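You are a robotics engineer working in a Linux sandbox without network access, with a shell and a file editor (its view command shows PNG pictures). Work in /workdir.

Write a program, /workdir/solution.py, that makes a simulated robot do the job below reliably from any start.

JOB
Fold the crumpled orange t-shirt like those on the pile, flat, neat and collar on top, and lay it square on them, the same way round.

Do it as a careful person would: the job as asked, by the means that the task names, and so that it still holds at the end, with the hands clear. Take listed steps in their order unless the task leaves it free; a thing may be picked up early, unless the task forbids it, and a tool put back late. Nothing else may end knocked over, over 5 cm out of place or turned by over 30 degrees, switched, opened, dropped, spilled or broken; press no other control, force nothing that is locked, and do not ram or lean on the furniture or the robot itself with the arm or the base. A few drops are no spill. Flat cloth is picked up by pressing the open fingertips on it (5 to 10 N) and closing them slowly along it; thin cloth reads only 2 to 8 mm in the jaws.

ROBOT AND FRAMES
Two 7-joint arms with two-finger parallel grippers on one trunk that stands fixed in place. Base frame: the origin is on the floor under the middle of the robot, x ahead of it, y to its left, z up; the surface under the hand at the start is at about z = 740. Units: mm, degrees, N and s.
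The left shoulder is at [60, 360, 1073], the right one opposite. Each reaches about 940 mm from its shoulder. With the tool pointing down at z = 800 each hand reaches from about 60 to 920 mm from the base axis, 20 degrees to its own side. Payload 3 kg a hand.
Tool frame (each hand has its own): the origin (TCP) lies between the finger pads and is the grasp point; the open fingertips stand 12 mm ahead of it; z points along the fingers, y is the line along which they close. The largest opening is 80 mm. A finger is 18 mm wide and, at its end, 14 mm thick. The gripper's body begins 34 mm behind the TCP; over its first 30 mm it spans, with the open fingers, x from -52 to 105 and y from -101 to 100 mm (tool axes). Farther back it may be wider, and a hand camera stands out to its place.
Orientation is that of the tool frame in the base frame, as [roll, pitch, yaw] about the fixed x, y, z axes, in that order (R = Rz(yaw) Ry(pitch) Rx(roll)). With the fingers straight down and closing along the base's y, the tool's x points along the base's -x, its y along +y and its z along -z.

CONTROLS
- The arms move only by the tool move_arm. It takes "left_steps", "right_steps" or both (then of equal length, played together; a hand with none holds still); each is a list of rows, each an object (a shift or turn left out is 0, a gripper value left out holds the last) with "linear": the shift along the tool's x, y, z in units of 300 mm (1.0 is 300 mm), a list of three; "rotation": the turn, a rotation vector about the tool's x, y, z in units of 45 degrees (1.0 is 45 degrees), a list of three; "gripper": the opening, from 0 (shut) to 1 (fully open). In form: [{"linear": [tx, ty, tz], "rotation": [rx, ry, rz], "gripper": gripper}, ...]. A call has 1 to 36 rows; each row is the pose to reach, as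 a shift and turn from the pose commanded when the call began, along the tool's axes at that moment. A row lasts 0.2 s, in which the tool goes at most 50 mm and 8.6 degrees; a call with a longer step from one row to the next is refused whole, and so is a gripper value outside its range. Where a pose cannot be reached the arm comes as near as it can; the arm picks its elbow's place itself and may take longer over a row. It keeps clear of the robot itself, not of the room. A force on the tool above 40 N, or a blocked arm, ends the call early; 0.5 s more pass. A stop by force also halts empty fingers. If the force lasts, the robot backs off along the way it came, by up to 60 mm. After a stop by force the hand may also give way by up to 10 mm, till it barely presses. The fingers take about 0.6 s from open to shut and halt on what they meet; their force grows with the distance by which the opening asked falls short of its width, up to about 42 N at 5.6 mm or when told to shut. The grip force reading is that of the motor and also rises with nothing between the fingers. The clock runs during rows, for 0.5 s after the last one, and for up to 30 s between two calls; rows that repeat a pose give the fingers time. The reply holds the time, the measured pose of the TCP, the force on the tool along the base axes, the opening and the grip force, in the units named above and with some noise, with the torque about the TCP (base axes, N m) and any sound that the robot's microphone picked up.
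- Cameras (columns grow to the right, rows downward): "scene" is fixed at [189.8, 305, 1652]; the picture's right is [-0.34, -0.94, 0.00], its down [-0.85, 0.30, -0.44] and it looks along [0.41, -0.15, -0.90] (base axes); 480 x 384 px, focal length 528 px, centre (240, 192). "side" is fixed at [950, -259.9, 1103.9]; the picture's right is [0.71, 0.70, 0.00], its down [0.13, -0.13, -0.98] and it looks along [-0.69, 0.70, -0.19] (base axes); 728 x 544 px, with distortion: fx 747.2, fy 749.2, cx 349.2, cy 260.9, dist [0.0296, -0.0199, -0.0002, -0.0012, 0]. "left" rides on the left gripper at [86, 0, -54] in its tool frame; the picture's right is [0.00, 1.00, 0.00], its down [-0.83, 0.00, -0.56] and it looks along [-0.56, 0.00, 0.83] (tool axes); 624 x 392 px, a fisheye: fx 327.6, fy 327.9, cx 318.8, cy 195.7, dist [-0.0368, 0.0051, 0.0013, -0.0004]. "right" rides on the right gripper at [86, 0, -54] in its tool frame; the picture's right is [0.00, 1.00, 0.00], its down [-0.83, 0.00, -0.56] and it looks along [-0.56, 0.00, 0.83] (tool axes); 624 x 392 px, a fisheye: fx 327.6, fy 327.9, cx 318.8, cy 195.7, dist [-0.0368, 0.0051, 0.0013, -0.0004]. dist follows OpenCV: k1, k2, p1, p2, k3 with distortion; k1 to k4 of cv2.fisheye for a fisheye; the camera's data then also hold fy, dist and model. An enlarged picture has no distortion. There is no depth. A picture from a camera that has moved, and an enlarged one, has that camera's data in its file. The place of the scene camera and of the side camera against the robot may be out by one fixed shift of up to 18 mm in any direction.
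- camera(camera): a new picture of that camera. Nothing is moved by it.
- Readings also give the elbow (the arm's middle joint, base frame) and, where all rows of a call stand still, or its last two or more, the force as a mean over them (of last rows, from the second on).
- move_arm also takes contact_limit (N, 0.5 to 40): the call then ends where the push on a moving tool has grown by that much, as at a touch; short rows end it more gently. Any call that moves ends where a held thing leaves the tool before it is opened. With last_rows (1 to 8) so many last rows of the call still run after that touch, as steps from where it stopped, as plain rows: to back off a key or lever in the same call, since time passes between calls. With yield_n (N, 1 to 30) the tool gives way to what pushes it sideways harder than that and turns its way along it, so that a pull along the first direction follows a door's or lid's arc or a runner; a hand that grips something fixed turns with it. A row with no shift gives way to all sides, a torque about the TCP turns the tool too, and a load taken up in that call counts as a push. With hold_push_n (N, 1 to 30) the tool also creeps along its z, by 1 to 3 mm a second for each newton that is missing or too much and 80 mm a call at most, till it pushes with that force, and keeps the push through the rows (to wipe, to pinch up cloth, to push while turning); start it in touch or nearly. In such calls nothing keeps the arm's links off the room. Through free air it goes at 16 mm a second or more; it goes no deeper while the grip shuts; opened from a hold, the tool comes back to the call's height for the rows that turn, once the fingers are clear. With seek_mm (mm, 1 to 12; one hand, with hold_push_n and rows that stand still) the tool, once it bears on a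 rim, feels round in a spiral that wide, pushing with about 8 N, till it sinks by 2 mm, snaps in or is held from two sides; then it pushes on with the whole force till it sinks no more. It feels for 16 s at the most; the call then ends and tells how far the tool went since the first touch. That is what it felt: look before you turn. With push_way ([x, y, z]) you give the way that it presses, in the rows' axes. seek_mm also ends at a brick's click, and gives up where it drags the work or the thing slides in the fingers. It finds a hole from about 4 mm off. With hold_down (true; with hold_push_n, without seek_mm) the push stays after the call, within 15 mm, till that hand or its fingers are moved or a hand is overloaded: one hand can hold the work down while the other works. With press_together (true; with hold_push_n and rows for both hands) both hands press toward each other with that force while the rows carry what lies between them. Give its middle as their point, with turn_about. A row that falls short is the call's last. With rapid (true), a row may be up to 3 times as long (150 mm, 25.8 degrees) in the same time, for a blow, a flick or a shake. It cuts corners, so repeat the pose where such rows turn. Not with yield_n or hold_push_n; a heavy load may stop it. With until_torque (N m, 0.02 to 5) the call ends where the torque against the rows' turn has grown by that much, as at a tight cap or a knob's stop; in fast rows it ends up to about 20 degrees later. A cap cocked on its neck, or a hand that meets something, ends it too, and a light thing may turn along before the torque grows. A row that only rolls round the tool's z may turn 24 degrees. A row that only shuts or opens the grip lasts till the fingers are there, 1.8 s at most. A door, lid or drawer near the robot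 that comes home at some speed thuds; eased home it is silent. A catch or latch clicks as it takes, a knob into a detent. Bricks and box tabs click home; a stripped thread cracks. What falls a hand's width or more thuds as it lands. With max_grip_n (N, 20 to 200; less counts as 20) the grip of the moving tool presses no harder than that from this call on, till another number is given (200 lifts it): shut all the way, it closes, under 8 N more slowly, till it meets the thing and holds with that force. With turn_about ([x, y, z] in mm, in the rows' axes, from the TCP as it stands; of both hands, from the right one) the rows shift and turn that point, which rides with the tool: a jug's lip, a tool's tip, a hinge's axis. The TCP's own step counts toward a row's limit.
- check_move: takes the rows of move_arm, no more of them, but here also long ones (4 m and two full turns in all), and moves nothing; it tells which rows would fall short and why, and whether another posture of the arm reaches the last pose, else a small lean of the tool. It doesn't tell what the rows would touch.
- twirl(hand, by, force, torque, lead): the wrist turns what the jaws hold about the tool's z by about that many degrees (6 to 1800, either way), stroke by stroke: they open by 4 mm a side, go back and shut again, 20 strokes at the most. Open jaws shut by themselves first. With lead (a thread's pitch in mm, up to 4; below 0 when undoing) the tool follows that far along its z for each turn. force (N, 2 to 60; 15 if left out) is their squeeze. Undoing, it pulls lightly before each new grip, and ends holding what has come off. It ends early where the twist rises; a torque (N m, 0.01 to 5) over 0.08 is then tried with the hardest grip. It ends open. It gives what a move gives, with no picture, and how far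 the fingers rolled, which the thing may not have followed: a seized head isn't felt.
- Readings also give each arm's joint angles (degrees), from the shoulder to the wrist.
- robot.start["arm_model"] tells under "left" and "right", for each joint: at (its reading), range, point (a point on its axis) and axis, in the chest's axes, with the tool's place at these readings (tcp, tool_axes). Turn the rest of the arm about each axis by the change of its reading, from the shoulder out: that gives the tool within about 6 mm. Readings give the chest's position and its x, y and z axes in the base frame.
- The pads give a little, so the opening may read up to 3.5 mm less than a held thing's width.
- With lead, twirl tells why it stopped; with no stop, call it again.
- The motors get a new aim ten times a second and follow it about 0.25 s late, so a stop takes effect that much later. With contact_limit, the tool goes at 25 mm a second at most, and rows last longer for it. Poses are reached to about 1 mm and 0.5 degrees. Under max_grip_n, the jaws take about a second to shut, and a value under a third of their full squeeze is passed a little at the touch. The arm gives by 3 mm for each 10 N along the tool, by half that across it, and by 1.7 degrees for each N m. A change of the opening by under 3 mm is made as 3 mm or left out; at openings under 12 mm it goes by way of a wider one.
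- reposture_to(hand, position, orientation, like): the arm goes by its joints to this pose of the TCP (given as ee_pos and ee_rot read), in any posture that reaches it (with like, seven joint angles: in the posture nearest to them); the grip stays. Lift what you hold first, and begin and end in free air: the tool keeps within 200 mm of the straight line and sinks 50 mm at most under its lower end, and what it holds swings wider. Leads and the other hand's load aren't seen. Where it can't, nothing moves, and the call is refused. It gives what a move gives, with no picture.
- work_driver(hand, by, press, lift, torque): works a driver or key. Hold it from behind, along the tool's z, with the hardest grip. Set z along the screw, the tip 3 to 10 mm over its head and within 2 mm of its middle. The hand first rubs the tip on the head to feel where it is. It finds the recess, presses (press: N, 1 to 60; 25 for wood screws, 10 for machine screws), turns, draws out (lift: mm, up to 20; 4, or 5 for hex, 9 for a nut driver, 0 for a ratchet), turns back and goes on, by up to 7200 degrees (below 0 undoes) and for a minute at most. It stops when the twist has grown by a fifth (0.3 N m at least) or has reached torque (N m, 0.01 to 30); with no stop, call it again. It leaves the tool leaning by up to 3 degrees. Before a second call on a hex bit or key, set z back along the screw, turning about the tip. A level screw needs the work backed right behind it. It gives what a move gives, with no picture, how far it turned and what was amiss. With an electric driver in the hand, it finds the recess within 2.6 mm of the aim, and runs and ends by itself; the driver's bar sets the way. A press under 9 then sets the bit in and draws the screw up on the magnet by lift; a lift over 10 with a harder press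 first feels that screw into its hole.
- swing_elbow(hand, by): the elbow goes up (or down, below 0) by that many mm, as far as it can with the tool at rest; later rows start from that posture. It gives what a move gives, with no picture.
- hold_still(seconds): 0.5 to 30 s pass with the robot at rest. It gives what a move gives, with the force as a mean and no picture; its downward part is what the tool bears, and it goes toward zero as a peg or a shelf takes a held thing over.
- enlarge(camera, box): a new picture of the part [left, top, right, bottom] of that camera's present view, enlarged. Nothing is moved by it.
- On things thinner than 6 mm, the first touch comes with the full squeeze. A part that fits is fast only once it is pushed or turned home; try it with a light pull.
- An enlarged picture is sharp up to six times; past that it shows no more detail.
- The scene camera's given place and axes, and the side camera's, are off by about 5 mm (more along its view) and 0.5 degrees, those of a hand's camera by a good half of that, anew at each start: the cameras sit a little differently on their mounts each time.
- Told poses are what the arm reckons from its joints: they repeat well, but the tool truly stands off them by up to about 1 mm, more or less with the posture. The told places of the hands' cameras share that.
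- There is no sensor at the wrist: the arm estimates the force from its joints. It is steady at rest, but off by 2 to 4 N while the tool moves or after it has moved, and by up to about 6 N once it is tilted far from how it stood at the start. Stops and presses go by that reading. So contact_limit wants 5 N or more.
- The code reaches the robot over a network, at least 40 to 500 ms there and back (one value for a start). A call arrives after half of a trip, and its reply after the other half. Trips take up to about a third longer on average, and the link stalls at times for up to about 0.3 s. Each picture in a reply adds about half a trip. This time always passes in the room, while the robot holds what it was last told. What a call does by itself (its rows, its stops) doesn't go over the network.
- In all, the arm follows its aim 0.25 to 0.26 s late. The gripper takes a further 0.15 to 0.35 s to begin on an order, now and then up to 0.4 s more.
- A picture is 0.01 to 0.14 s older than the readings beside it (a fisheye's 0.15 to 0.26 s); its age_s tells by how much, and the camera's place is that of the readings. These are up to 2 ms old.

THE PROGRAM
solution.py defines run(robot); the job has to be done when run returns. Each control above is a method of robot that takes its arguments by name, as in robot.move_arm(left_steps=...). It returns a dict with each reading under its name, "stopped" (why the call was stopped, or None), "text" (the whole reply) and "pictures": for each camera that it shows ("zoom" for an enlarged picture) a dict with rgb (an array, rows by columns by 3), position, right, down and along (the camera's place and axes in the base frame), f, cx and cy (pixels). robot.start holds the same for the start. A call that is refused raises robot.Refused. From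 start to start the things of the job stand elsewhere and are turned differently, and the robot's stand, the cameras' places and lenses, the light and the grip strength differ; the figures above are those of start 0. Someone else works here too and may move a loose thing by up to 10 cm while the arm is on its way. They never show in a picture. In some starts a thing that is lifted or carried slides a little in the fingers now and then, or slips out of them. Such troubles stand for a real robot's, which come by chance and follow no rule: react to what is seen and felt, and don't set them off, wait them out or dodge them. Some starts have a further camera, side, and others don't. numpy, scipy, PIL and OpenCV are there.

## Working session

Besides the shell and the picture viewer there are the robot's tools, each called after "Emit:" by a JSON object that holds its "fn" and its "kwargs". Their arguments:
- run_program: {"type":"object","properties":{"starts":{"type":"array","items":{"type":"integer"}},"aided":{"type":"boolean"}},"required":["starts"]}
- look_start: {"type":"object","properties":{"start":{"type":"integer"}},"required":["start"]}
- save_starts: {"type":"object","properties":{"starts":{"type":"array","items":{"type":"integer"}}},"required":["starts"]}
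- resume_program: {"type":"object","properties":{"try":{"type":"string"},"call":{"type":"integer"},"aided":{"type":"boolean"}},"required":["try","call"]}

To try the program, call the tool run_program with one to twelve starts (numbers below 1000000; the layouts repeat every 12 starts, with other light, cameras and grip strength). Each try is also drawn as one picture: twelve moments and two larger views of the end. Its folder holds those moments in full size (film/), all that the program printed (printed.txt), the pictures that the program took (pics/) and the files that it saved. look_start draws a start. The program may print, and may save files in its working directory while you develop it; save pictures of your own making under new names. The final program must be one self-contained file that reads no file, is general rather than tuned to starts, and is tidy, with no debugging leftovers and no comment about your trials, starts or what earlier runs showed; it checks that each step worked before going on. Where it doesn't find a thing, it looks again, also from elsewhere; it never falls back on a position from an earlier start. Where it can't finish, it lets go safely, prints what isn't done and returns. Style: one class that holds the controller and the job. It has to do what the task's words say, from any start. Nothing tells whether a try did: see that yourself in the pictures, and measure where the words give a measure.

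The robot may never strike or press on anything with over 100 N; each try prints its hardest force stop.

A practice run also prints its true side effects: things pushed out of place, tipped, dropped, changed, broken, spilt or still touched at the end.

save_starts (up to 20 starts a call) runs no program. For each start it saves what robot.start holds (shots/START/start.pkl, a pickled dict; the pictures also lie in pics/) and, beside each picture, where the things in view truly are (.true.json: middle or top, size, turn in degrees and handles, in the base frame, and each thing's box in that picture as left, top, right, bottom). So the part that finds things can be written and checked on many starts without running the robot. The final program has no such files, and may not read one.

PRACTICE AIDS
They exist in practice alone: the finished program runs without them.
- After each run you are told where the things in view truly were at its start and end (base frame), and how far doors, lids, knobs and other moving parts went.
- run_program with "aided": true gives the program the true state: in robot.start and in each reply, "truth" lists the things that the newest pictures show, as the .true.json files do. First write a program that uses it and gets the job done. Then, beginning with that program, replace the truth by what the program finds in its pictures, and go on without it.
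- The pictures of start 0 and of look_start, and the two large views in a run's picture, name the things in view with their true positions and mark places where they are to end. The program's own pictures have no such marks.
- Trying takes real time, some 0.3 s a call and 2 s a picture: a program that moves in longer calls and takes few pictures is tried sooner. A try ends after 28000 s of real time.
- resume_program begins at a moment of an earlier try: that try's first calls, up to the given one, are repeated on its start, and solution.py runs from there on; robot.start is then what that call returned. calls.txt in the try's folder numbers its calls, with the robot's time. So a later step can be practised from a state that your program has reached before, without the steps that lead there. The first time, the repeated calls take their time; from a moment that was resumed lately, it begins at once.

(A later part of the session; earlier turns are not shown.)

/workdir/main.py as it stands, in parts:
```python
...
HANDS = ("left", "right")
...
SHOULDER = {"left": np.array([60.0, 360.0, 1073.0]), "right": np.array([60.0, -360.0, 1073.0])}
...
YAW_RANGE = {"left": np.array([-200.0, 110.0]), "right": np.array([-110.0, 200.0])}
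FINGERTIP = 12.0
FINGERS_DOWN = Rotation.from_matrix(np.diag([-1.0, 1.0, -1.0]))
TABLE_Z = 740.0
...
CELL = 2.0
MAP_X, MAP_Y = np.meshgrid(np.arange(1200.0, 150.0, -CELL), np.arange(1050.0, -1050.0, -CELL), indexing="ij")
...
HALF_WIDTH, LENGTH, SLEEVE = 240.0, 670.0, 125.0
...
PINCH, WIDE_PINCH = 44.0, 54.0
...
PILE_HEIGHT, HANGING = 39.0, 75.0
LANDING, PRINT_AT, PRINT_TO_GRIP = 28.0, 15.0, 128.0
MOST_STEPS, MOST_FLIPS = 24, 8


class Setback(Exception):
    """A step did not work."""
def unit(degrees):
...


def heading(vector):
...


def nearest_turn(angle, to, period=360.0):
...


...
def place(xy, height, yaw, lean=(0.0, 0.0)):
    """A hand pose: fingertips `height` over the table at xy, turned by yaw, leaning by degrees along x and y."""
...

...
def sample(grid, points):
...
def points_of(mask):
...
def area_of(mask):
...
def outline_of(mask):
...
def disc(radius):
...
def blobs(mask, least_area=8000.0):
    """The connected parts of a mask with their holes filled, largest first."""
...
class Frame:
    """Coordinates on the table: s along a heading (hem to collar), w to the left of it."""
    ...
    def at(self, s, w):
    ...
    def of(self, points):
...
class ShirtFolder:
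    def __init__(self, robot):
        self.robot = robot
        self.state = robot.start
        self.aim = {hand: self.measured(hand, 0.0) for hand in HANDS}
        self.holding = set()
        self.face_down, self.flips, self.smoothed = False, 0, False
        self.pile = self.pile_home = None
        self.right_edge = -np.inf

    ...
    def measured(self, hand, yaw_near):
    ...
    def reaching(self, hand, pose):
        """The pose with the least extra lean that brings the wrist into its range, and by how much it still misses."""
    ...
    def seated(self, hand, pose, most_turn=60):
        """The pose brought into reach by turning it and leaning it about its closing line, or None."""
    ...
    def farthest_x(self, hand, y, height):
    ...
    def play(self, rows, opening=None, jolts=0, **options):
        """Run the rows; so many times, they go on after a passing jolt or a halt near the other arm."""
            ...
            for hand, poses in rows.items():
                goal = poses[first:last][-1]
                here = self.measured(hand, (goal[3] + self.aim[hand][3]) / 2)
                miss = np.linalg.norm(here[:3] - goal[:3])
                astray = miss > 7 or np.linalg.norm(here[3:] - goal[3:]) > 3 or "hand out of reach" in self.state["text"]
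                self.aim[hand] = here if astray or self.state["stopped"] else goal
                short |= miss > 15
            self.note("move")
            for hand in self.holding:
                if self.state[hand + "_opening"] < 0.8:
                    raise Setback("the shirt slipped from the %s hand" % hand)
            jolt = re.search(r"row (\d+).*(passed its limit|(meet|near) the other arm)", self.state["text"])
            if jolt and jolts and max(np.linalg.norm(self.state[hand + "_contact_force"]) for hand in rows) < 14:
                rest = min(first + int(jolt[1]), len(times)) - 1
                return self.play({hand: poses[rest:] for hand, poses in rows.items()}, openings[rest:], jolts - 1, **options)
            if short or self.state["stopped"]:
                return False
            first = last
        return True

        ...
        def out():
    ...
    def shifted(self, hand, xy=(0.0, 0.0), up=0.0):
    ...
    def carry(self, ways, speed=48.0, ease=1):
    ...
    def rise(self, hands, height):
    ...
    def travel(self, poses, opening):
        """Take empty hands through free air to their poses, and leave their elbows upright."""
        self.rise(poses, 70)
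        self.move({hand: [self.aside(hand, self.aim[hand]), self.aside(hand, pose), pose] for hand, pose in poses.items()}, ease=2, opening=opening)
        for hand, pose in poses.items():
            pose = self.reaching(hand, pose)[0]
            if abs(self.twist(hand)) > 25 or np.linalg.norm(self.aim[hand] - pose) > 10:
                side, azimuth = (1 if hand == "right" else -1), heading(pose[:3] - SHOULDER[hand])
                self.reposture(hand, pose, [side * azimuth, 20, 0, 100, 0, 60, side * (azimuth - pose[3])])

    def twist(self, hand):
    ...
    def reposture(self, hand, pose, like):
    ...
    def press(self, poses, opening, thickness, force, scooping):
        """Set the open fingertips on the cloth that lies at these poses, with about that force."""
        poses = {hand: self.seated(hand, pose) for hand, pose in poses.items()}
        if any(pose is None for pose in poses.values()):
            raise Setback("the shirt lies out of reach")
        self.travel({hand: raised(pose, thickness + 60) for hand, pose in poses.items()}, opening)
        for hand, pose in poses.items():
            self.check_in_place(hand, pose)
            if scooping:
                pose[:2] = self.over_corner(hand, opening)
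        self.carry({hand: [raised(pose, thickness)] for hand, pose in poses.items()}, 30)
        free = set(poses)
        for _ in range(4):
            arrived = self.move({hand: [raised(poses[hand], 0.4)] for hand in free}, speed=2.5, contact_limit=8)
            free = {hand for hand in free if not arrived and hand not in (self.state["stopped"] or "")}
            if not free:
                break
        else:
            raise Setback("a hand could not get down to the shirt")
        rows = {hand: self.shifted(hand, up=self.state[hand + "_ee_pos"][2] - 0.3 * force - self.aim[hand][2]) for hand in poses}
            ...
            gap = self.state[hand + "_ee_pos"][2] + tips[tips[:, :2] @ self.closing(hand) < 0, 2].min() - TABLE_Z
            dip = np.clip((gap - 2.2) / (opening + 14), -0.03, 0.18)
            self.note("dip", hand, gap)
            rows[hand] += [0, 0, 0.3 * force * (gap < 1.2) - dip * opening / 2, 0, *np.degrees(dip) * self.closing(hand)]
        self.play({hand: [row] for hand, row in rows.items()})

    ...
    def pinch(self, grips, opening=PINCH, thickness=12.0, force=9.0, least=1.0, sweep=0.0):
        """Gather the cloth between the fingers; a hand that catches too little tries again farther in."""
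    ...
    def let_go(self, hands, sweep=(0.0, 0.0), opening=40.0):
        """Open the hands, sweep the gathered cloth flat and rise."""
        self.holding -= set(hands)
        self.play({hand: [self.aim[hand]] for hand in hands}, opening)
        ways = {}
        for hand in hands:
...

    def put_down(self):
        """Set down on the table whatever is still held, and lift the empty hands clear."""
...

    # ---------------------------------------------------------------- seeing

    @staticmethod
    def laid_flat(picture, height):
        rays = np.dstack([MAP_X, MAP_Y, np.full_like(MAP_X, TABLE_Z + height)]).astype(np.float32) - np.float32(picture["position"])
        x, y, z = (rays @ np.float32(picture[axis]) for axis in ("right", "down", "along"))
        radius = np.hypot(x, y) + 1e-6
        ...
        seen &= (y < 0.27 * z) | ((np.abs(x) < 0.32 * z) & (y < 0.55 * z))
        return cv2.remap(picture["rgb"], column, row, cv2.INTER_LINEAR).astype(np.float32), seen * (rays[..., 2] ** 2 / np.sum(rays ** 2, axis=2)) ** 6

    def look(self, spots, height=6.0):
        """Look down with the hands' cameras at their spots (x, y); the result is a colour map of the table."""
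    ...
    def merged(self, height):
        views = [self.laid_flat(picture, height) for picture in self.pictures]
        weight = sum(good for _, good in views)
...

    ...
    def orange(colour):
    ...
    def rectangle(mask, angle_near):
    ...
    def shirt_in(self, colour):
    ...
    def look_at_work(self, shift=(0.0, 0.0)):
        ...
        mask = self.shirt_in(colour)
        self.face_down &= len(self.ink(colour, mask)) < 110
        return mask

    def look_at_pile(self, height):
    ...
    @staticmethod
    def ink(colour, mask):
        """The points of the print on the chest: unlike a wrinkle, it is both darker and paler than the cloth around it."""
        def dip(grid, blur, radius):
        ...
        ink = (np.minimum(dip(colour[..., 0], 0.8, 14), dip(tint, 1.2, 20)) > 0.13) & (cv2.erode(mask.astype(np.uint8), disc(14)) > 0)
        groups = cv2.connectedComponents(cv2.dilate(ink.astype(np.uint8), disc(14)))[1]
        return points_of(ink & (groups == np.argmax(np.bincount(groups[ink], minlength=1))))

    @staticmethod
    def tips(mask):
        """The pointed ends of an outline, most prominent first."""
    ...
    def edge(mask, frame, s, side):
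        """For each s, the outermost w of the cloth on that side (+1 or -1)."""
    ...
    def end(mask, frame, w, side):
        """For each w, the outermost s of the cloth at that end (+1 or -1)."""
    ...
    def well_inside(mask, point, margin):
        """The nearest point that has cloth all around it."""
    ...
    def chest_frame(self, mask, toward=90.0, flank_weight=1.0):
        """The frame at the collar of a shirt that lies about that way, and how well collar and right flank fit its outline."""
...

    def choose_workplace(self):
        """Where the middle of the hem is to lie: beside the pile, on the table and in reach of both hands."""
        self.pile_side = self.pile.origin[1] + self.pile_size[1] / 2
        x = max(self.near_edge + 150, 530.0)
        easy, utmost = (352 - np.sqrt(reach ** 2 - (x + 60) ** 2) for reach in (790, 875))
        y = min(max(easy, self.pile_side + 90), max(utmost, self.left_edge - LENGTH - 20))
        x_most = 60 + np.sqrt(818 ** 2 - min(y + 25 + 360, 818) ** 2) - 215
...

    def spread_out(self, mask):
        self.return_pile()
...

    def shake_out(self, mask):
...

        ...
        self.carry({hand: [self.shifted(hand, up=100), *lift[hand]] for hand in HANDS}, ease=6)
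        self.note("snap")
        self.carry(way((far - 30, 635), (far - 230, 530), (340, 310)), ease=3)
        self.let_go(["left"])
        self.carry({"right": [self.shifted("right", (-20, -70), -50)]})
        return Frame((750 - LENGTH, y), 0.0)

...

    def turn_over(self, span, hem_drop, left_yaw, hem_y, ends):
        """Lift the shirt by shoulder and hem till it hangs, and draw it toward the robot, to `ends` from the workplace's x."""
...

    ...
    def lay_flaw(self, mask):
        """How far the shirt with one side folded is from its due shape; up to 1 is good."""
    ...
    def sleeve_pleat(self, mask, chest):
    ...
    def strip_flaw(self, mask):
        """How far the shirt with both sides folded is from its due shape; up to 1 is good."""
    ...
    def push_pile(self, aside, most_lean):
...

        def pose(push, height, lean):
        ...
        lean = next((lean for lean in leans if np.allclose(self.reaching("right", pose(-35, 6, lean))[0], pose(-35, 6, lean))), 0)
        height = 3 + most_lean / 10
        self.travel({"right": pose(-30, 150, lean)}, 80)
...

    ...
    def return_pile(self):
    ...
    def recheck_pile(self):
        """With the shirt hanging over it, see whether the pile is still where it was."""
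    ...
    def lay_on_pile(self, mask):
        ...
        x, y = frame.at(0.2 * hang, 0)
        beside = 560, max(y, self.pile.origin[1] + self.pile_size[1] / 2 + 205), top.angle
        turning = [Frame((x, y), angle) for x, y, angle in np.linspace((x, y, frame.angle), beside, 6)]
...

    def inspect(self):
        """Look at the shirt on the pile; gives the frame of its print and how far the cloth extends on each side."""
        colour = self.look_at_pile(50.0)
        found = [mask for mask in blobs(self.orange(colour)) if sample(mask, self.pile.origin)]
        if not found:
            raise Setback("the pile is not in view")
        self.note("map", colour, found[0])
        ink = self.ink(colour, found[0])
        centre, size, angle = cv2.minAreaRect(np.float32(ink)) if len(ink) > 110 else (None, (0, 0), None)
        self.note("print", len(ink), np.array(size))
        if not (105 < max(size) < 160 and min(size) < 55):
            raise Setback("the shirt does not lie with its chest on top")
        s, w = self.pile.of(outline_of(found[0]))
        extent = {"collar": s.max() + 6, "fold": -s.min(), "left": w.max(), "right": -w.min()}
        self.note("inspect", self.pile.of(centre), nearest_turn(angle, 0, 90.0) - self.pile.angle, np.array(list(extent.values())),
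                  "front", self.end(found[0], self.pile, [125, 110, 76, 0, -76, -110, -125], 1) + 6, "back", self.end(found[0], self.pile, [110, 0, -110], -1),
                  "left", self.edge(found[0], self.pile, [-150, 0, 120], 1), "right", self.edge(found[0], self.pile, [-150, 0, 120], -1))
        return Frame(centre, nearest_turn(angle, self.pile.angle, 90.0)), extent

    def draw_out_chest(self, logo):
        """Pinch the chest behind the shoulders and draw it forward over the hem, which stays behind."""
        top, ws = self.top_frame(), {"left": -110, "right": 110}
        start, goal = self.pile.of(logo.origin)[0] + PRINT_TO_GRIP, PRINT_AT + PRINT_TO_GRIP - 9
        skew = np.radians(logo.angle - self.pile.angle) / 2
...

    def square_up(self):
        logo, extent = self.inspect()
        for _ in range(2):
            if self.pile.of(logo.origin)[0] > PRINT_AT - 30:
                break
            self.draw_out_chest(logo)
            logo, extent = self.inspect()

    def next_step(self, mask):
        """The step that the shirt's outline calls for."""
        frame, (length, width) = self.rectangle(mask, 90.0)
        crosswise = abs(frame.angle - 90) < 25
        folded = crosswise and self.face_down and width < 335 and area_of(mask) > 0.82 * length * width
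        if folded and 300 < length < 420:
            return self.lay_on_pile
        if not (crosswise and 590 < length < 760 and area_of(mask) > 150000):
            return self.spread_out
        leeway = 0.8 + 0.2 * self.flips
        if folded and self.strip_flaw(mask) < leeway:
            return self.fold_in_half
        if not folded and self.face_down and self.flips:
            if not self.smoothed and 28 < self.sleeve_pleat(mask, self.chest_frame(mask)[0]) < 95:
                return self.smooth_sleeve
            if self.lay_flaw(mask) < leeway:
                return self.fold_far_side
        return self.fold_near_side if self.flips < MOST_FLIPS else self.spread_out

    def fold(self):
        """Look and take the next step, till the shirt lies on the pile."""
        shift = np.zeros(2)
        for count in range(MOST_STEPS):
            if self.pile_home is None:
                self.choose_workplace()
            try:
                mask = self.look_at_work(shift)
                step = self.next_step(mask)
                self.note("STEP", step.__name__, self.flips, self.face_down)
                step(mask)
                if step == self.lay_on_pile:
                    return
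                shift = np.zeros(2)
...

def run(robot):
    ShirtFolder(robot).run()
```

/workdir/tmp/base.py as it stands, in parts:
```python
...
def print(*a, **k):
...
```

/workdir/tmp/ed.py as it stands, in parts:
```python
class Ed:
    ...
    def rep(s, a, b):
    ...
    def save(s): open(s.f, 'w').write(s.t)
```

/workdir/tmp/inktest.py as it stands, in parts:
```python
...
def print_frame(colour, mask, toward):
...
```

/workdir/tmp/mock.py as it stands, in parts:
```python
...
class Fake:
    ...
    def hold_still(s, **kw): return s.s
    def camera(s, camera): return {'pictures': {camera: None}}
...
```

View /workdir/tmp/c.png

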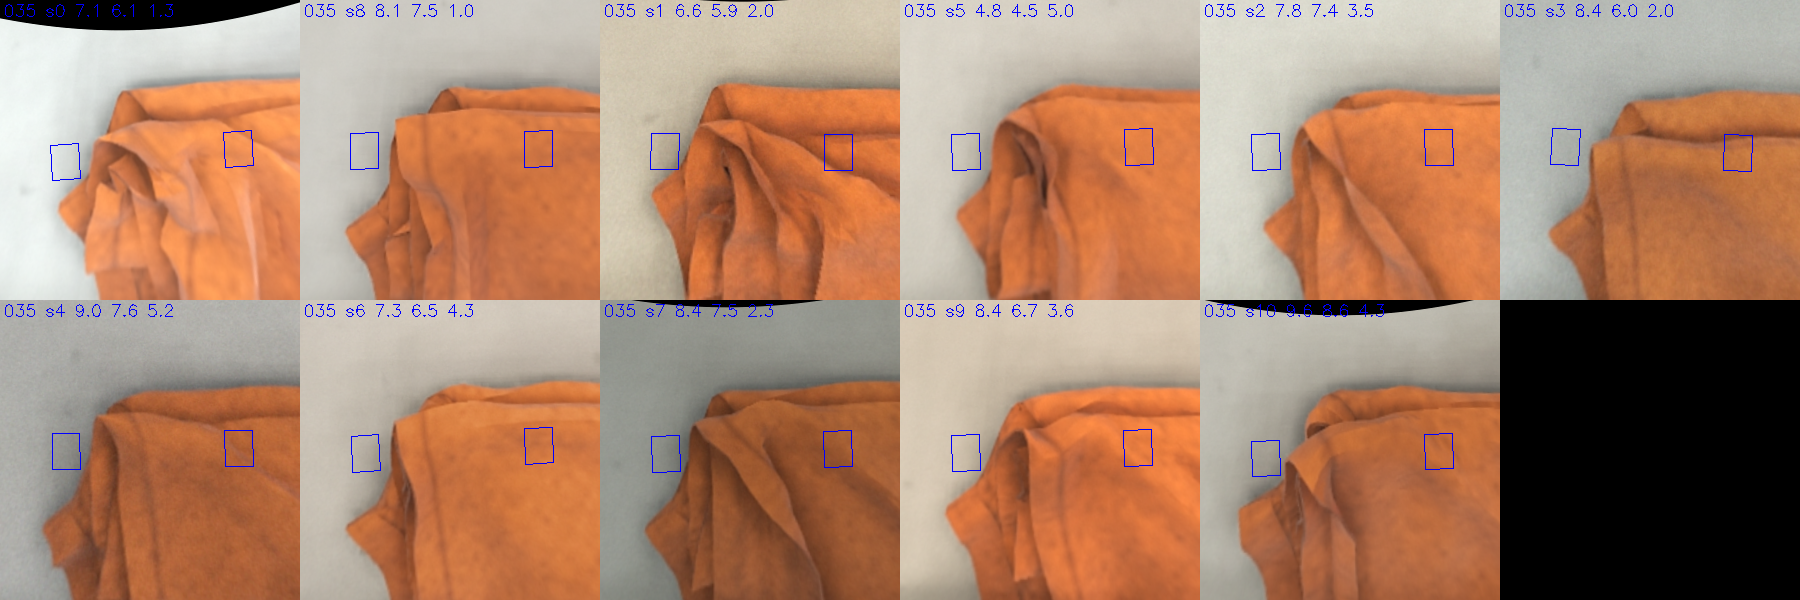

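```bash
cd /workdir && cat tmp/ed.py; cat > tmp/e4.py <<'E'
import sys; sys.path.insert(0,'tmp')
from ed import Ed
e=Ed('main.py')
e.rep('''LANDING, PRINT_AT, PRINT_TO_GRIP = 28.0, 15.0, 128.0
MOST_STEPS, MOST_FLIPS = 24, 8
''','''LANDING, PRINT_AT, PRINT_TO_GRIP = 40.0, 18.0, 128.0
MOST_EXTENT = {"collar": 206.0, "fold": 203.0, "left": 165.0, "right": 165.0}

MOST_FLIPS, MOST_SETBACKS, MOST_SECONDS = 8, 8, 1500.0
''')
e.rep('''            for hand in self.holding:
                if self.state[hand + "_opening"] < 0.8:
                    raise Setback("the shirt slipped from the %s hand" % hand)
''','''            empty = {hand for hand in self.holding if self.state[hand + "_opening"] < 0.8}
            if empty:
                self.holding -= empty
                raise Setback("the shirt slipped from the %s hand" % " and the ".join(empty))
''')
e.rep('''            pose = self.reaching(hand, pose)[0]
            if abs(self.twist(hand)) > 25 or np.linalg.norm(self.aim[hand] - pose) > 10:
                side, azimuth = (1 if hand == "right" else -1), heading(pose[:3] - SHOULDER[hand])
                self.reposture(hand, pose, [side * azimuth, 20, 0, 100, 0, 60, side * (azimuth - pose[3])])
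''','''            self.aim[hand] = self.measured(hand, self.aim[hand][3])
            self.untwist(hand, self.reaching(hand, pose)[0])

    def untwist(self, hand, pose):
        if abs(self.twist(hand)) > 25 or np.linalg.norm(self.aim[hand] - pose) > 12:
            side, azimuth = (1 if hand == "right" else -1), heading(pose[:3] - SHOULDER[hand])
            self.reposture(hand, pose, [side * azimuth, 20, 0, 100, 0, 60, side * (azimuth - pose[3])])
''')
e.rep('''dip = np.clip((gap - 2.2) / (opening + 14), -0.03, 0.18)''','''dip = np.clip((gap - 1.7) / (opening + 14), -0.03, 0.18)''')
e.rep('''0.3 * force * (gap < 1.2)''','''0.3 * force * (gap < 0.8)''')
i=e.s.index('    def put_down(self):'); j=e.s.index('    # ---------------------------------------------------------------- seeing')
e.s=e.s[:i]+e.s[j:]
e.rep('''    def laid_flat(picture, height):
        rays = np.dstack([MAP_X, MAP_Y, np.full_like(MAP_X, TABLE_Z + height)]).astype(np.float32) - np.float32(picture["position"])
''','''    def seen_at(picture, *grid):
        """The colours that a hand's picture shows at a grid of x, y and z, and how well it shows each."""
        rays = np.dstack(np.broadcast_arrays(*grid)).astype(np.float32) - np.float32(picture["position"])
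''')
e.rep('''seen * (rays[..., 2] ** 2 / np.sum(rays ** 2, axis=2)) ** 6
''','''seen * (steepness ** 6 + 1e-6)
''')
e.rep('''        return cv2.remap(picture''','''        steepness = rays[..., 2] ** 2 / np.sum(rays ** 2, axis=2)
        return cv2.remap(picture''')
e.rep("self.laid_flat(picture, height)","self.seen_at(picture, MAP_X, MAP_Y, TABLE_Z + height)")
e.rep("self.face_down &= len(self.ink(colour, mask)) < 110","self.face_down &= self.print_frame(colour, mask) is None")
e.rep('''    def ink(colour, mask):
        """The points of the print on the chest: unlike a wrinkle, it is both darker and paler than the cloth around it."""''','''    def print_frame(colour, mask):
        """The frame of the print on the chest, or None: a band of marks that are both darker and paler than the cloth."""''')
e.rep('''        groups = cv2.connectedComponents(cv2.dilate(ink.astype(np.uint8), disc(14)))[1]
        return points_of(ink & (groups == np.argmax(np.bincount(groups[ink], minlength=1))))
''','''        ink, middle, marks = points_of(ink), points_of(mask).mean(axis=0), np.arange(-400.0, 401.0, CELL)
        best = 110.0, None
        for angle in np.arange(-90.0, 90.0, 1.5) if len(ink) > best[0] else ():
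            frame = Frame(middle, angle)
            counts = np.histogram2d(*frame.of(ink), [marks, marks])[0].astype(np.float32)
            # The roots favour marks that are spread over the whole band, as a wrinkle's shadow is not.
            part = np.sqrt(np.abs(cv2.boxFilter(counts, -1, (17, 5), normalize=False)))
            score = sum(np.roll(part, (i, j), (0, 1)) for i in (-5, 0, 5) for j in (-25, -8, 8, 25)) ** 2 / 12
            i, j = np.unravel_index(score.argmax(), score.shape)
            if score[i, j] > best[0]:
                best = score[i, j], Frame(frame.at(marks[i] + CELL / 2, marks[j] + CELL / 2), angle)
        return best[1]
''')
e.rep('''        self.pile_side = self.pile.origin[1] + self.pile_size[1] / 2
        x = max''','''        x = max''')
e.s=e.s.replace("self.pile_side + ","self.pile_side() + ")
e.rep('''    def choose_workplace(self):''','''    def pile_side(self):
        return self.pile.origin[1] + self.pile_size[1] / 2

    def choose_workplace(self):''')
e.rep("max(y, self.pile.origin[1] + self.pile_size[1] / 2 + 205)","max(y, self.pile_side() + 205)")
i=e.s.index('    def spread_out(self, mask):'); j=e.s.index('    def turn_over(self')
e.s=e.s[:i]+'''    def tip_grip(self, hand, mask, tip, depth):
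        inward = self.inward(mask, tip)
        return place(tip + depth * unit(inward), 0, nearest_turn(inward, FACING[hand], 180.0))

    def hem_grips(self, mask):
        """The grips at the two most pointed ends, if one straight edge as long as the hem joins them."""
        right, left = sorted(self.tips(mask)[:2], key=lambda tip: tip[1])
        bow = np.linalg.norm(np.linspace(right, left, 12)[:, None] - outline_of(mask), axis=2).min(axis=1).max()
        self.note("tips", np.linalg.norm(left - right), bow)
        if 370 < np.linalg.norm(left - right) < 520 and bow < 65 and left[1] - right[1] > 200:
            return {"left": self.tip_grip("left", mask, left, 25), "right": self.tip_grip("right", mask, right, 22)}
        return None

    def shake_out(self, mask):
        """Spread the shirt by the corners of its hem."""
        self.pinch(self.hem_grips(mask), 36, 40, 6)
        span = min(np.linalg.norm(self.aim["left"][:2] - self.aim["right"][:2]) + 5, 420)
        self.turn_crosswise(self.draw_out(span, LENGTH - 15, 340), 0.0)

    def take_tip(self, mask):
        """Begin anew from the most pointed end that is in reach."""
        grips = [(hand, self.tip_grip(hand, mask, tip, 25)) for tip in self.tips(mask) for hand in HANDS[::-1]]
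        self.pinch(dict([next((grip for grip in grips if self.seated(*grip) is not None), grips[0])]), 40, 50, 7)
        self.open_out()

    def open_out(self):
        """Find the lowest end of the shirt that one hand holds, and spread it between both ends or leave that end out to be taken.

        From lowest end to lowest end, the hold changes between a corner of the hem and the opposite sleeve or shoulder.
        """
        self.face_down, self.flips, self.on_pile = False, 0, False
        hand, = self.holding
        length = self.hang_up(hand)
        if hand == "left" or length < LENGTH - 10 or self.hold_failed or self.pile_home is not None:
            self.put_down(hand, length)
            return
        spot = self.aim[hand][:2]
        self.trail(hand, length, (340, spot[1] - 90))
        self.untwist(hand, self.aim[hand])
        mask = self.shirt_in(self.look({"left": spot + [0, 120]}))
        outline = outline_of(mask)
        self.hold_failed = True
        self.pinch({"left": self.tip_grip("left", mask, outline[np.argmax(outline @ (spot - self.aim[hand][:2]))], 28)}, PINCH, 50, 7)
        self.turn_crosswise(self.draw_out(min(length, 750) - 55, 2 * HALF_WIDTH, max(self.near_edge - 30, 340)), 52.0)

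    def hang_up(self, hand):
        """Let the shirt hang from one hand where both can reach, and measure its length with the other hand's camera."""
        other, toward = ("left", -60.0) if hand == "right" else ("right", 60.0)
        y = max(self.pile_side() + 140, 0)
        view = Frame((min(self.farthest_x(each, y, HIGHEST) for each in HANDS) - 10, y), toward)
        self.rise([hand], 450)
        self.travel({other: place(view.at(-400, 0), 170, toward, 50 * unit(toward))}, 80)
        self.untwist(hand, self.aim[hand])
        self.carry({hand: [place(view.origin, HIGHEST, FACING[hand])]}, 40, ease=6)
        self.state = self.robot.hold_still(seconds=1.0)
        across, height = np.meshgrid(np.arange(-150.0, 150.0, CELL), np.arange(330.0, 0.0, -CELL))
        colour, weight = self.seen_at(self.robot.camera(camera=other)["pictures"][other], *view.at(0, across).transpose(2, 0, 1), TABLE_Z + height)
        parts = cv2.connectedComponents((self.orange(colour) & (weight > 0)).astype(np.uint8))[1]
        hanging = np.isin(parts, np.flatnonzero(np.bincount(parts[0])[1:] > 15) + 1)
        length = HIGHEST - height[hanging].min(initial=height.max())
        self.note("hands")
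        self.note("length", length)
        return length

    def trail(self, hand, length, end):
        """Lower the hanging shirt while drawing it toward `end`, so that its lowest part lies stretched out."""
        start = self.aim[hand][:2]
        way = np.asarray(end) - start
        self.carry({hand: [place(start + along * way, min(length + 20, HIGHEST) - down * np.linalg.norm(way), FACING[hand])
                           for along, down in ((0, 0), (0.1, 0.1), (0.55, 0.35), (1, 0.72))]}, 36, ease=3)

    def put_down(self, hand, length):
        heap = self.near_edge + 160, min(self.aim[hand][1] + 230, self.left_edge - 160)
        self.trail(hand, length, heap)
        self.carry({hand: [place(heap, 120, FACING[hand])]}, 36, ease=2)
        self.let_go([hand])

    def draw_out(self, span, length, end):
        """Lift the shirt, which hangs that long, and draw it out toward the robot; the right hand keeps its hold. Gives its y."""
        y = np.clip(200.0, self.pile_side() + 390, self.left_edge - span / 2 - 55)
        ys = {"left": y + span / 2, "right": y - span / 2}
        far = min(self.farthest_x(hand, ys[hand], length + 45) for hand in HANDS) - 20

        def way(hand, *stations):
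            return [place((x, ys[hand]), length + up, FACING[hand]) for x, up in stations]
        self.carry({hand: [self.shifted(hand, up=100), *way(hand, (far - 160, -55), (far - 60, 45), (far, 35))] for hand in HANDS}, ease=6)
        self.note("snap")
        self.carry({hand: way(hand, (far - 30, -20), (far - 230, -125), (end, -345)) for hand in HANDS}, ease=3)
        self.let_go(["left"])
        self.carry({"right": [self.shifted("right", (-20, -70), -50)]})
        return y

    def turn_crosswise(self, y, toward):
        """With the hem in the right hand, take the shoulder on that side as well, and lay the shirt along the table's edge."""
        colour = self.look({"left": (630, y - 20)})
        mask = self.shirt_in(colour)
        self.face_down, self.flips = self.print_frame(colour, mask) is None, 0
        chest, collar_fit, _ = self.chest_frame(mask, toward, toward / 100)
        if collar_fit < 0.62:
            raise Setback("the collar does not show")
        spot = self.well_inside(mask, chest.at(-62, -146), 28)
        self.note("shoulder", spot, chest.of(spot), self.face_down)
        self.pinch({"left": place(spot, 0, toward)}, WIDE_PINCH)
        self.turn_over(LENGTH + chest.of(spot)[0], 440.0, 90, max(self.work[1] - 45, self.pile_side() + 100), (-155, -240))

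'''+e.s[j:]
e.rep('''        self.holding -= set(hands)
        self.play({hand: [self.aim[hand]] for hand in hands}, opening)''','''        self.holding -= set(hands)
        self.hold_failed &= "right" in self.holding
        self.play({hand: [self.aim[hand]] for hand in hands}, opening)''')
e.rep('''        self.holding = set()
        self.face_down, self.flips, self.smoothed = False, 0, False
''','''        self.holding, self.hold_failed = set(), False
        self.face_down, self.flips, self.smoothed, self.on_pile = False, 0, False, False
''')
e.rep('''FINGERTIP = 12.0
''','''FACING = {"left": -90.0, "right": 90.0}
FINGERTIP, HIGHEST = 12.0, 780.0
''')
e.rep("height = 3 + most_lean / 10","height = 4.5 + most_lean / 10")
e.rep('''        self.note("snap")
        self.recheck_pile()
''','''        self.note("snap")
        self.on_pile = True
        self.recheck_pile()
''')
i=e.s.index('    def inspect(self):'); j=e.s.index('    def draw_out_chest(self')
e.s=e.s[:i]+'''    def inspect(self):
        """Look at the shirt on the pile; gives the frame of its print, or None, and the sides on which it juts out."""
        colour = self.look_at_pile(50.0)
        found = [mask for mask in blobs(self.orange(colour)) if sample(mask, self.pile.origin)]
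        if not found:
            raise Setback("the pile is not in view")
        self.note("map", colour, found[0])
        logo = self.print_frame(colour, found[0])
        s, w = self.pile.of(outline_of(found[0]))
        extent = {"collar": s.max(), "fold": -s.min(), "left": w.max(), "right": -w.min()}
        self.note("print")
        self.note("inspect", logo and self.pile.of(logo.origin), logo and logo.angle - self.pile.angle, np.array(list(extent.values())) + [6, 0, 0, 0],
                  "front", self.end(found[0], self.pile, [125, 110, 76, 0, -76, -110, -125], 1) + 6, "back", self.end(found[0], self.pile, [110, 0, -110], -1),
                  "left", self.edge(found[0], self.pile, [-150, 0, 120], 1), "right", self.edge(found[0], self.pile, [-150, 0, 120], -1))
        return logo, [side for side in extent if extent[side] > MOST_EXTENT[side]]

'''+e.s[j:]
e.rep("PRINT_AT + PRINT_TO_GRIP - 9","PRINT_AT + PRINT_TO_GRIP - 13")
i=e.s.index('    def square_up(self):'); j=e.s.index('def run(robot):')
e.s=e.s[:i]+'''    def square_up(self):
        """Bring the shirt on the pile to its length; tells whether it then lies square."""
        logo, jutting = self.inspect()
        for _ in range(2):
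            if logo is not None and self.pile.of(logo.origin)[0] < PRINT_AT - 28:
                self.draw_out_chest(logo)
                logo, jutting = self.inspect()
        return (logo is not None and not jutting and abs(logo.angle - self.pile.angle) < 10
                and np.abs(self.pile.of(logo.origin) - [PRINT_AT, 0]).max() < 28)

    def take_off_pile(self):
        print("Trying again: the shirt does not lie square on the pile")
        self.on_pile, self.middle = False, self.pile.at(-100, 0)
        self.pinch({"right": place(self.pile.at(20, 0), PILE_HEIGHT, FACING["right"])}, WIDE_PINCH, 50, 7)
        self.open_out()

    def next_step(self, mask):
        """The step that the shirt's outline calls for."""
        frame, (length, width) = self.rectangle(mask, 90.0)
        crosswise = abs(frame.angle - 90) < 25
        folded = crosswise and self.face_down and width < 335 and area_of(mask) > 0.82 * length * width
        if folded and 300 < length < 420:
            return self.lay_on_pile
        if not (crosswise and 590 < length < 760 and area_of(mask) > 150000 and self.flips <= MOST_FLIPS):
            return self.shake_out if self.hem_grips(mask) else self.take_tip
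        leeway = 0.8 + 0.2 * self.flips
        if folded and self.strip_flaw(mask) < leeway:
            return self.fold_in_half
        if not folded and self.face_down and self.flips:
            if not self.smoothed and 28 < self.sleeve_pleat(mask, self.chest_frame(mask)[0]) < 95:
                return self.smooth_sleeve
            if self.lay_flaw(mask) < leeway:
                return self.fold_far_side
        return self.fold_near_side

    def loosen(self):
        """After a setback, a hand that has not lifted the cloth lets go, and of two that have, the left."""
        loose = {hand for hand in self.holding if self.aim[hand][2] < TABLE_Z + 45 + 50 * self.on_pile}
        if loose or len(self.holding) == 2:
            self.let_go(loose or ["left"])

    def advance(self, setbacks):
        """Look and take one step, after so many setbacks in a row; tells whether the shirt is done."""
        self.loosen()
        if self.holding:
            self.note("STEP", "open_out", self.flips, self.face_down)
            self.open_out()
        elif self.on_pile:
            if setbacks < 3 and self.square_up():
                return True
            self.take_off_pile()
        else:
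            if self.pile_home is None:
                self.choose_workplace()
            mask = self.look_at_work(min(30 * setbacks, 120) * unit(135 * setbacks))
            step = self.next_step(mask) if setbacks < 3 else self.take_tip
            self.note("STEP", step.__name__, self.flips, self.face_down)
            if step == self.lay_on_pile or self.pile_home is None:
                step(mask)
            else:
                self.return_pile()
        return False

    def fold(self):
        setbacks = 0
        while setbacks < MOST_SETBACKS and self.state["time"] < MOST_SECONDS:
            try:
                if self.advance(setbacks):
                    return
                setbacks = 0
            except (Setback, self.robot.Refused) as trouble:
                print("Trying again:", trouble)
                self.note("SETBACK", trouble)
                setbacks += 1
        raise Setback("the shirt is not folded neatly on the pile")

    def empty_hands(self):
        self.loosen()
        for hand in list(self.holding):
            self.put_down(hand, self.hang_up(hand))
        self.rise(HANDS, 240)

    def run(self):
        for steps in ((self.survey, self.fold), (self.empty_hands,), (self.return_pile,)):
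            try:
                for step in steps:
                    step()
            except (Setback, self.robot.Refused) as trouble:
                print("Not done:", trouble)
        self.note("end")


'''+e.s[j:]
e.save()
E
python tmp/e4.py && python - <<'E'
import sys,glob,cv2,numpy as np
sys.path.insert(0,'.')
from main import *
class F(ShirtFolder):
    def __init__(s): s.right_edge=-1e9
    def note(s,*w): s.w=w
f=F()
print([(f.hem_grips(cv2.imread(p,-1)[...,3]==255) is not None, int(f.w[1]), int(f.w[2])) for p in sorted(glob.glob('runs/03[45]_*/map01.png'))])
for y in (0,90,186): print(y,[f.farthest_x(h,y,780) for h in HANDS], f.reaching('right',place((f.farthest_x('right',y,780)-10,y),780,90)))
print([f.farthest_x('right',y,525) for y in (-360,-150,90)],[f.farthest_x('left',y,525) for y in (320,550,790)])
E
```

```text
class Ed:
    def __init__(s, f='main.py'): s.f = f; s.t = open(f).read()
    def rep(s, a, b):
        assert s.t.count(a) == 1, (s.t.count(a), a)
        s.t = s.t.replace(a, b)
    def between(s, a, b, new):
        assert s.t.count(a) == 1, (s.t.count(a), a)
        i = s.t.index(a); j = s.t.index(b, i)
        s.t = s.t[:i] + new + s.t[j:]
    def save(s): open(s.f, 'w').write(s.t)Traceback (most recent call last):
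  File "/workdir/tmp/e4.py", line 33, in <module>
    i=e.s.index('    def put_down(self):'); j=e.s.index('    # ---------------------------------------------------------------- seeing')
      ^^^
AttributeError: 'Ed' object has no attribute 's'
```

```bash
cd /workdir && sed -i -E 's/\be\.s\b/e.t/g' tmp/e4.py && python tmp/e4.py && python - <<'E'
import sys,glob,cv2,numpy as np
sys.path.insert(0,'.')
from main import *
np.set_printoptions(precision=1,suppress=True,legacy="1.25")
class F(ShirtFolder):
    def __init__(s): s.right_edge=-1e9
    def note(s,*w): s.w=w
f=F()
print([(f.hem_grips(cv2.imread(p,-1)[...,3]==255) is not None, int(f.w[1]), int(f.w[2])) for p in sorted(glob.glob('runs/03[45]_*/map01.png'))])
for y in (0,90,186): print(y,[f.farthest_x(h,y,780) for h in HANDS], f.reaching('right',place((f.farthest_x('right',y,780)-10,y),780,90)))
print([f.farthest_x('right',y,525) for y in (-360,-150,90)],[f.farthest_x('left',y,525) for y in (320,550,790)])
E
```

```text
[(True, 436, 52), (True, 440, 56), (True, 436, 52), (True, 436, 54), (True, 438, 53), (True, 431, 55), (True, 443, 52), (True, 436, 51), (True, 436, 50), (True, 433, 52), (True, 436, 53), (True, 438, 55), (True, 436, 52), (True, 441, 54), (True, 437, 53), (True, 436, 55), (True, 438, 52), (True, 432, 54), (True, 444, 53), (True, 438, 52), (True, 438, 52), (True, 438, 58), (True, 434, 53), (True, 435, 51)]
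0 [780.0, 780.0] (array([ 770. ,    0. , 1532. ,   90. ,   70.5,   35.7]), 0.0)
90 [820.0, 730.0] (array([ 720. ,   90. , 1532. ,   90. ,   66.5,   45.3]), 0.0)
186 [850.0, 650.0] (array([ 640. ,  186. , 1532. ,   90. ,   57.7,   54.3]), 0.0)
[970.0, 940.0, 850.0] [970.0, 950.0, 860.0]
```

```bash
cd /workdir && sed -i 's/bow < 65/bow < 75/' main.py && ls runs/035_start*/snap05* | head -30 | tr '\n' ' '; python - <<'E'
import cv2,glob,numpy as np
T=[]
for s in range(11):
    for k in ('04_1','05_1'):
        try: im=cv2.imread(f'runs/035_start{s}/snap{k}.png')
        except: continue
        if im is not None and im.shape[1]>700: cv2.putText(im,f's{s} {k}',(3,14),0,.5,(255,0,0),1); T.append(im[120:480])
print(len(T)); T=T[:8]; T+=[T[0]*0]*(len(T)%2)
cv2.imwrite('tmp/c.png',np.vstack([np.hstack(T[i:i+2]) for i in range(0,len(T),2)]))
E
```

```text
runs/035_start0/snap05_1.png runs/035_start1/snap05_1.png runs/035_start2/snap05_1.png runs/035_start5/snap05_1.png runs/035_start7/snap05_1.png runs/035_start9/snap05_1.png 15[ WARN:0@0.083] global loadsave.cpp:275 findDecoder imread_('runs/035_start3/snap05_1.png'): can't open/read file: check file path/integrity
[ WARN:0@0.084] global loadsave.cpp:275 findDecoder imread_('runs/035_start4/snap04_1.png'): can't open/read file: check file path/integrity
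[ WARN:0@0.084] global loadsave.cpp:275 findDecoder imread_('runs/035_start4/snap05_1.png'): can't open/read file: check file path/integrity
[ WARN:0@0.116] global loadsave.cpp:275 findDecoder imread_('runs/035_start6/snap05_1.png'): can't open/read file: check file path/integrity
[ WARN:0@0.149] global loadsave.cpp:275 findDecoder imread_('runs/035_start8/snap05_1.png'): can't open/read file: check file path/integrity
[ WARN:0@0.171] global loadsave.cpp:275 findDecoder imread_('runs/035_start10/snap04_1.png'): can't open/read file: check file path/integrity
[ WARN:0@0.171] global loadsave.cpp:275 findDecoder imread_('runs/035_start10/snap05_1.png'): can't open/read file: check file path/integrity
```

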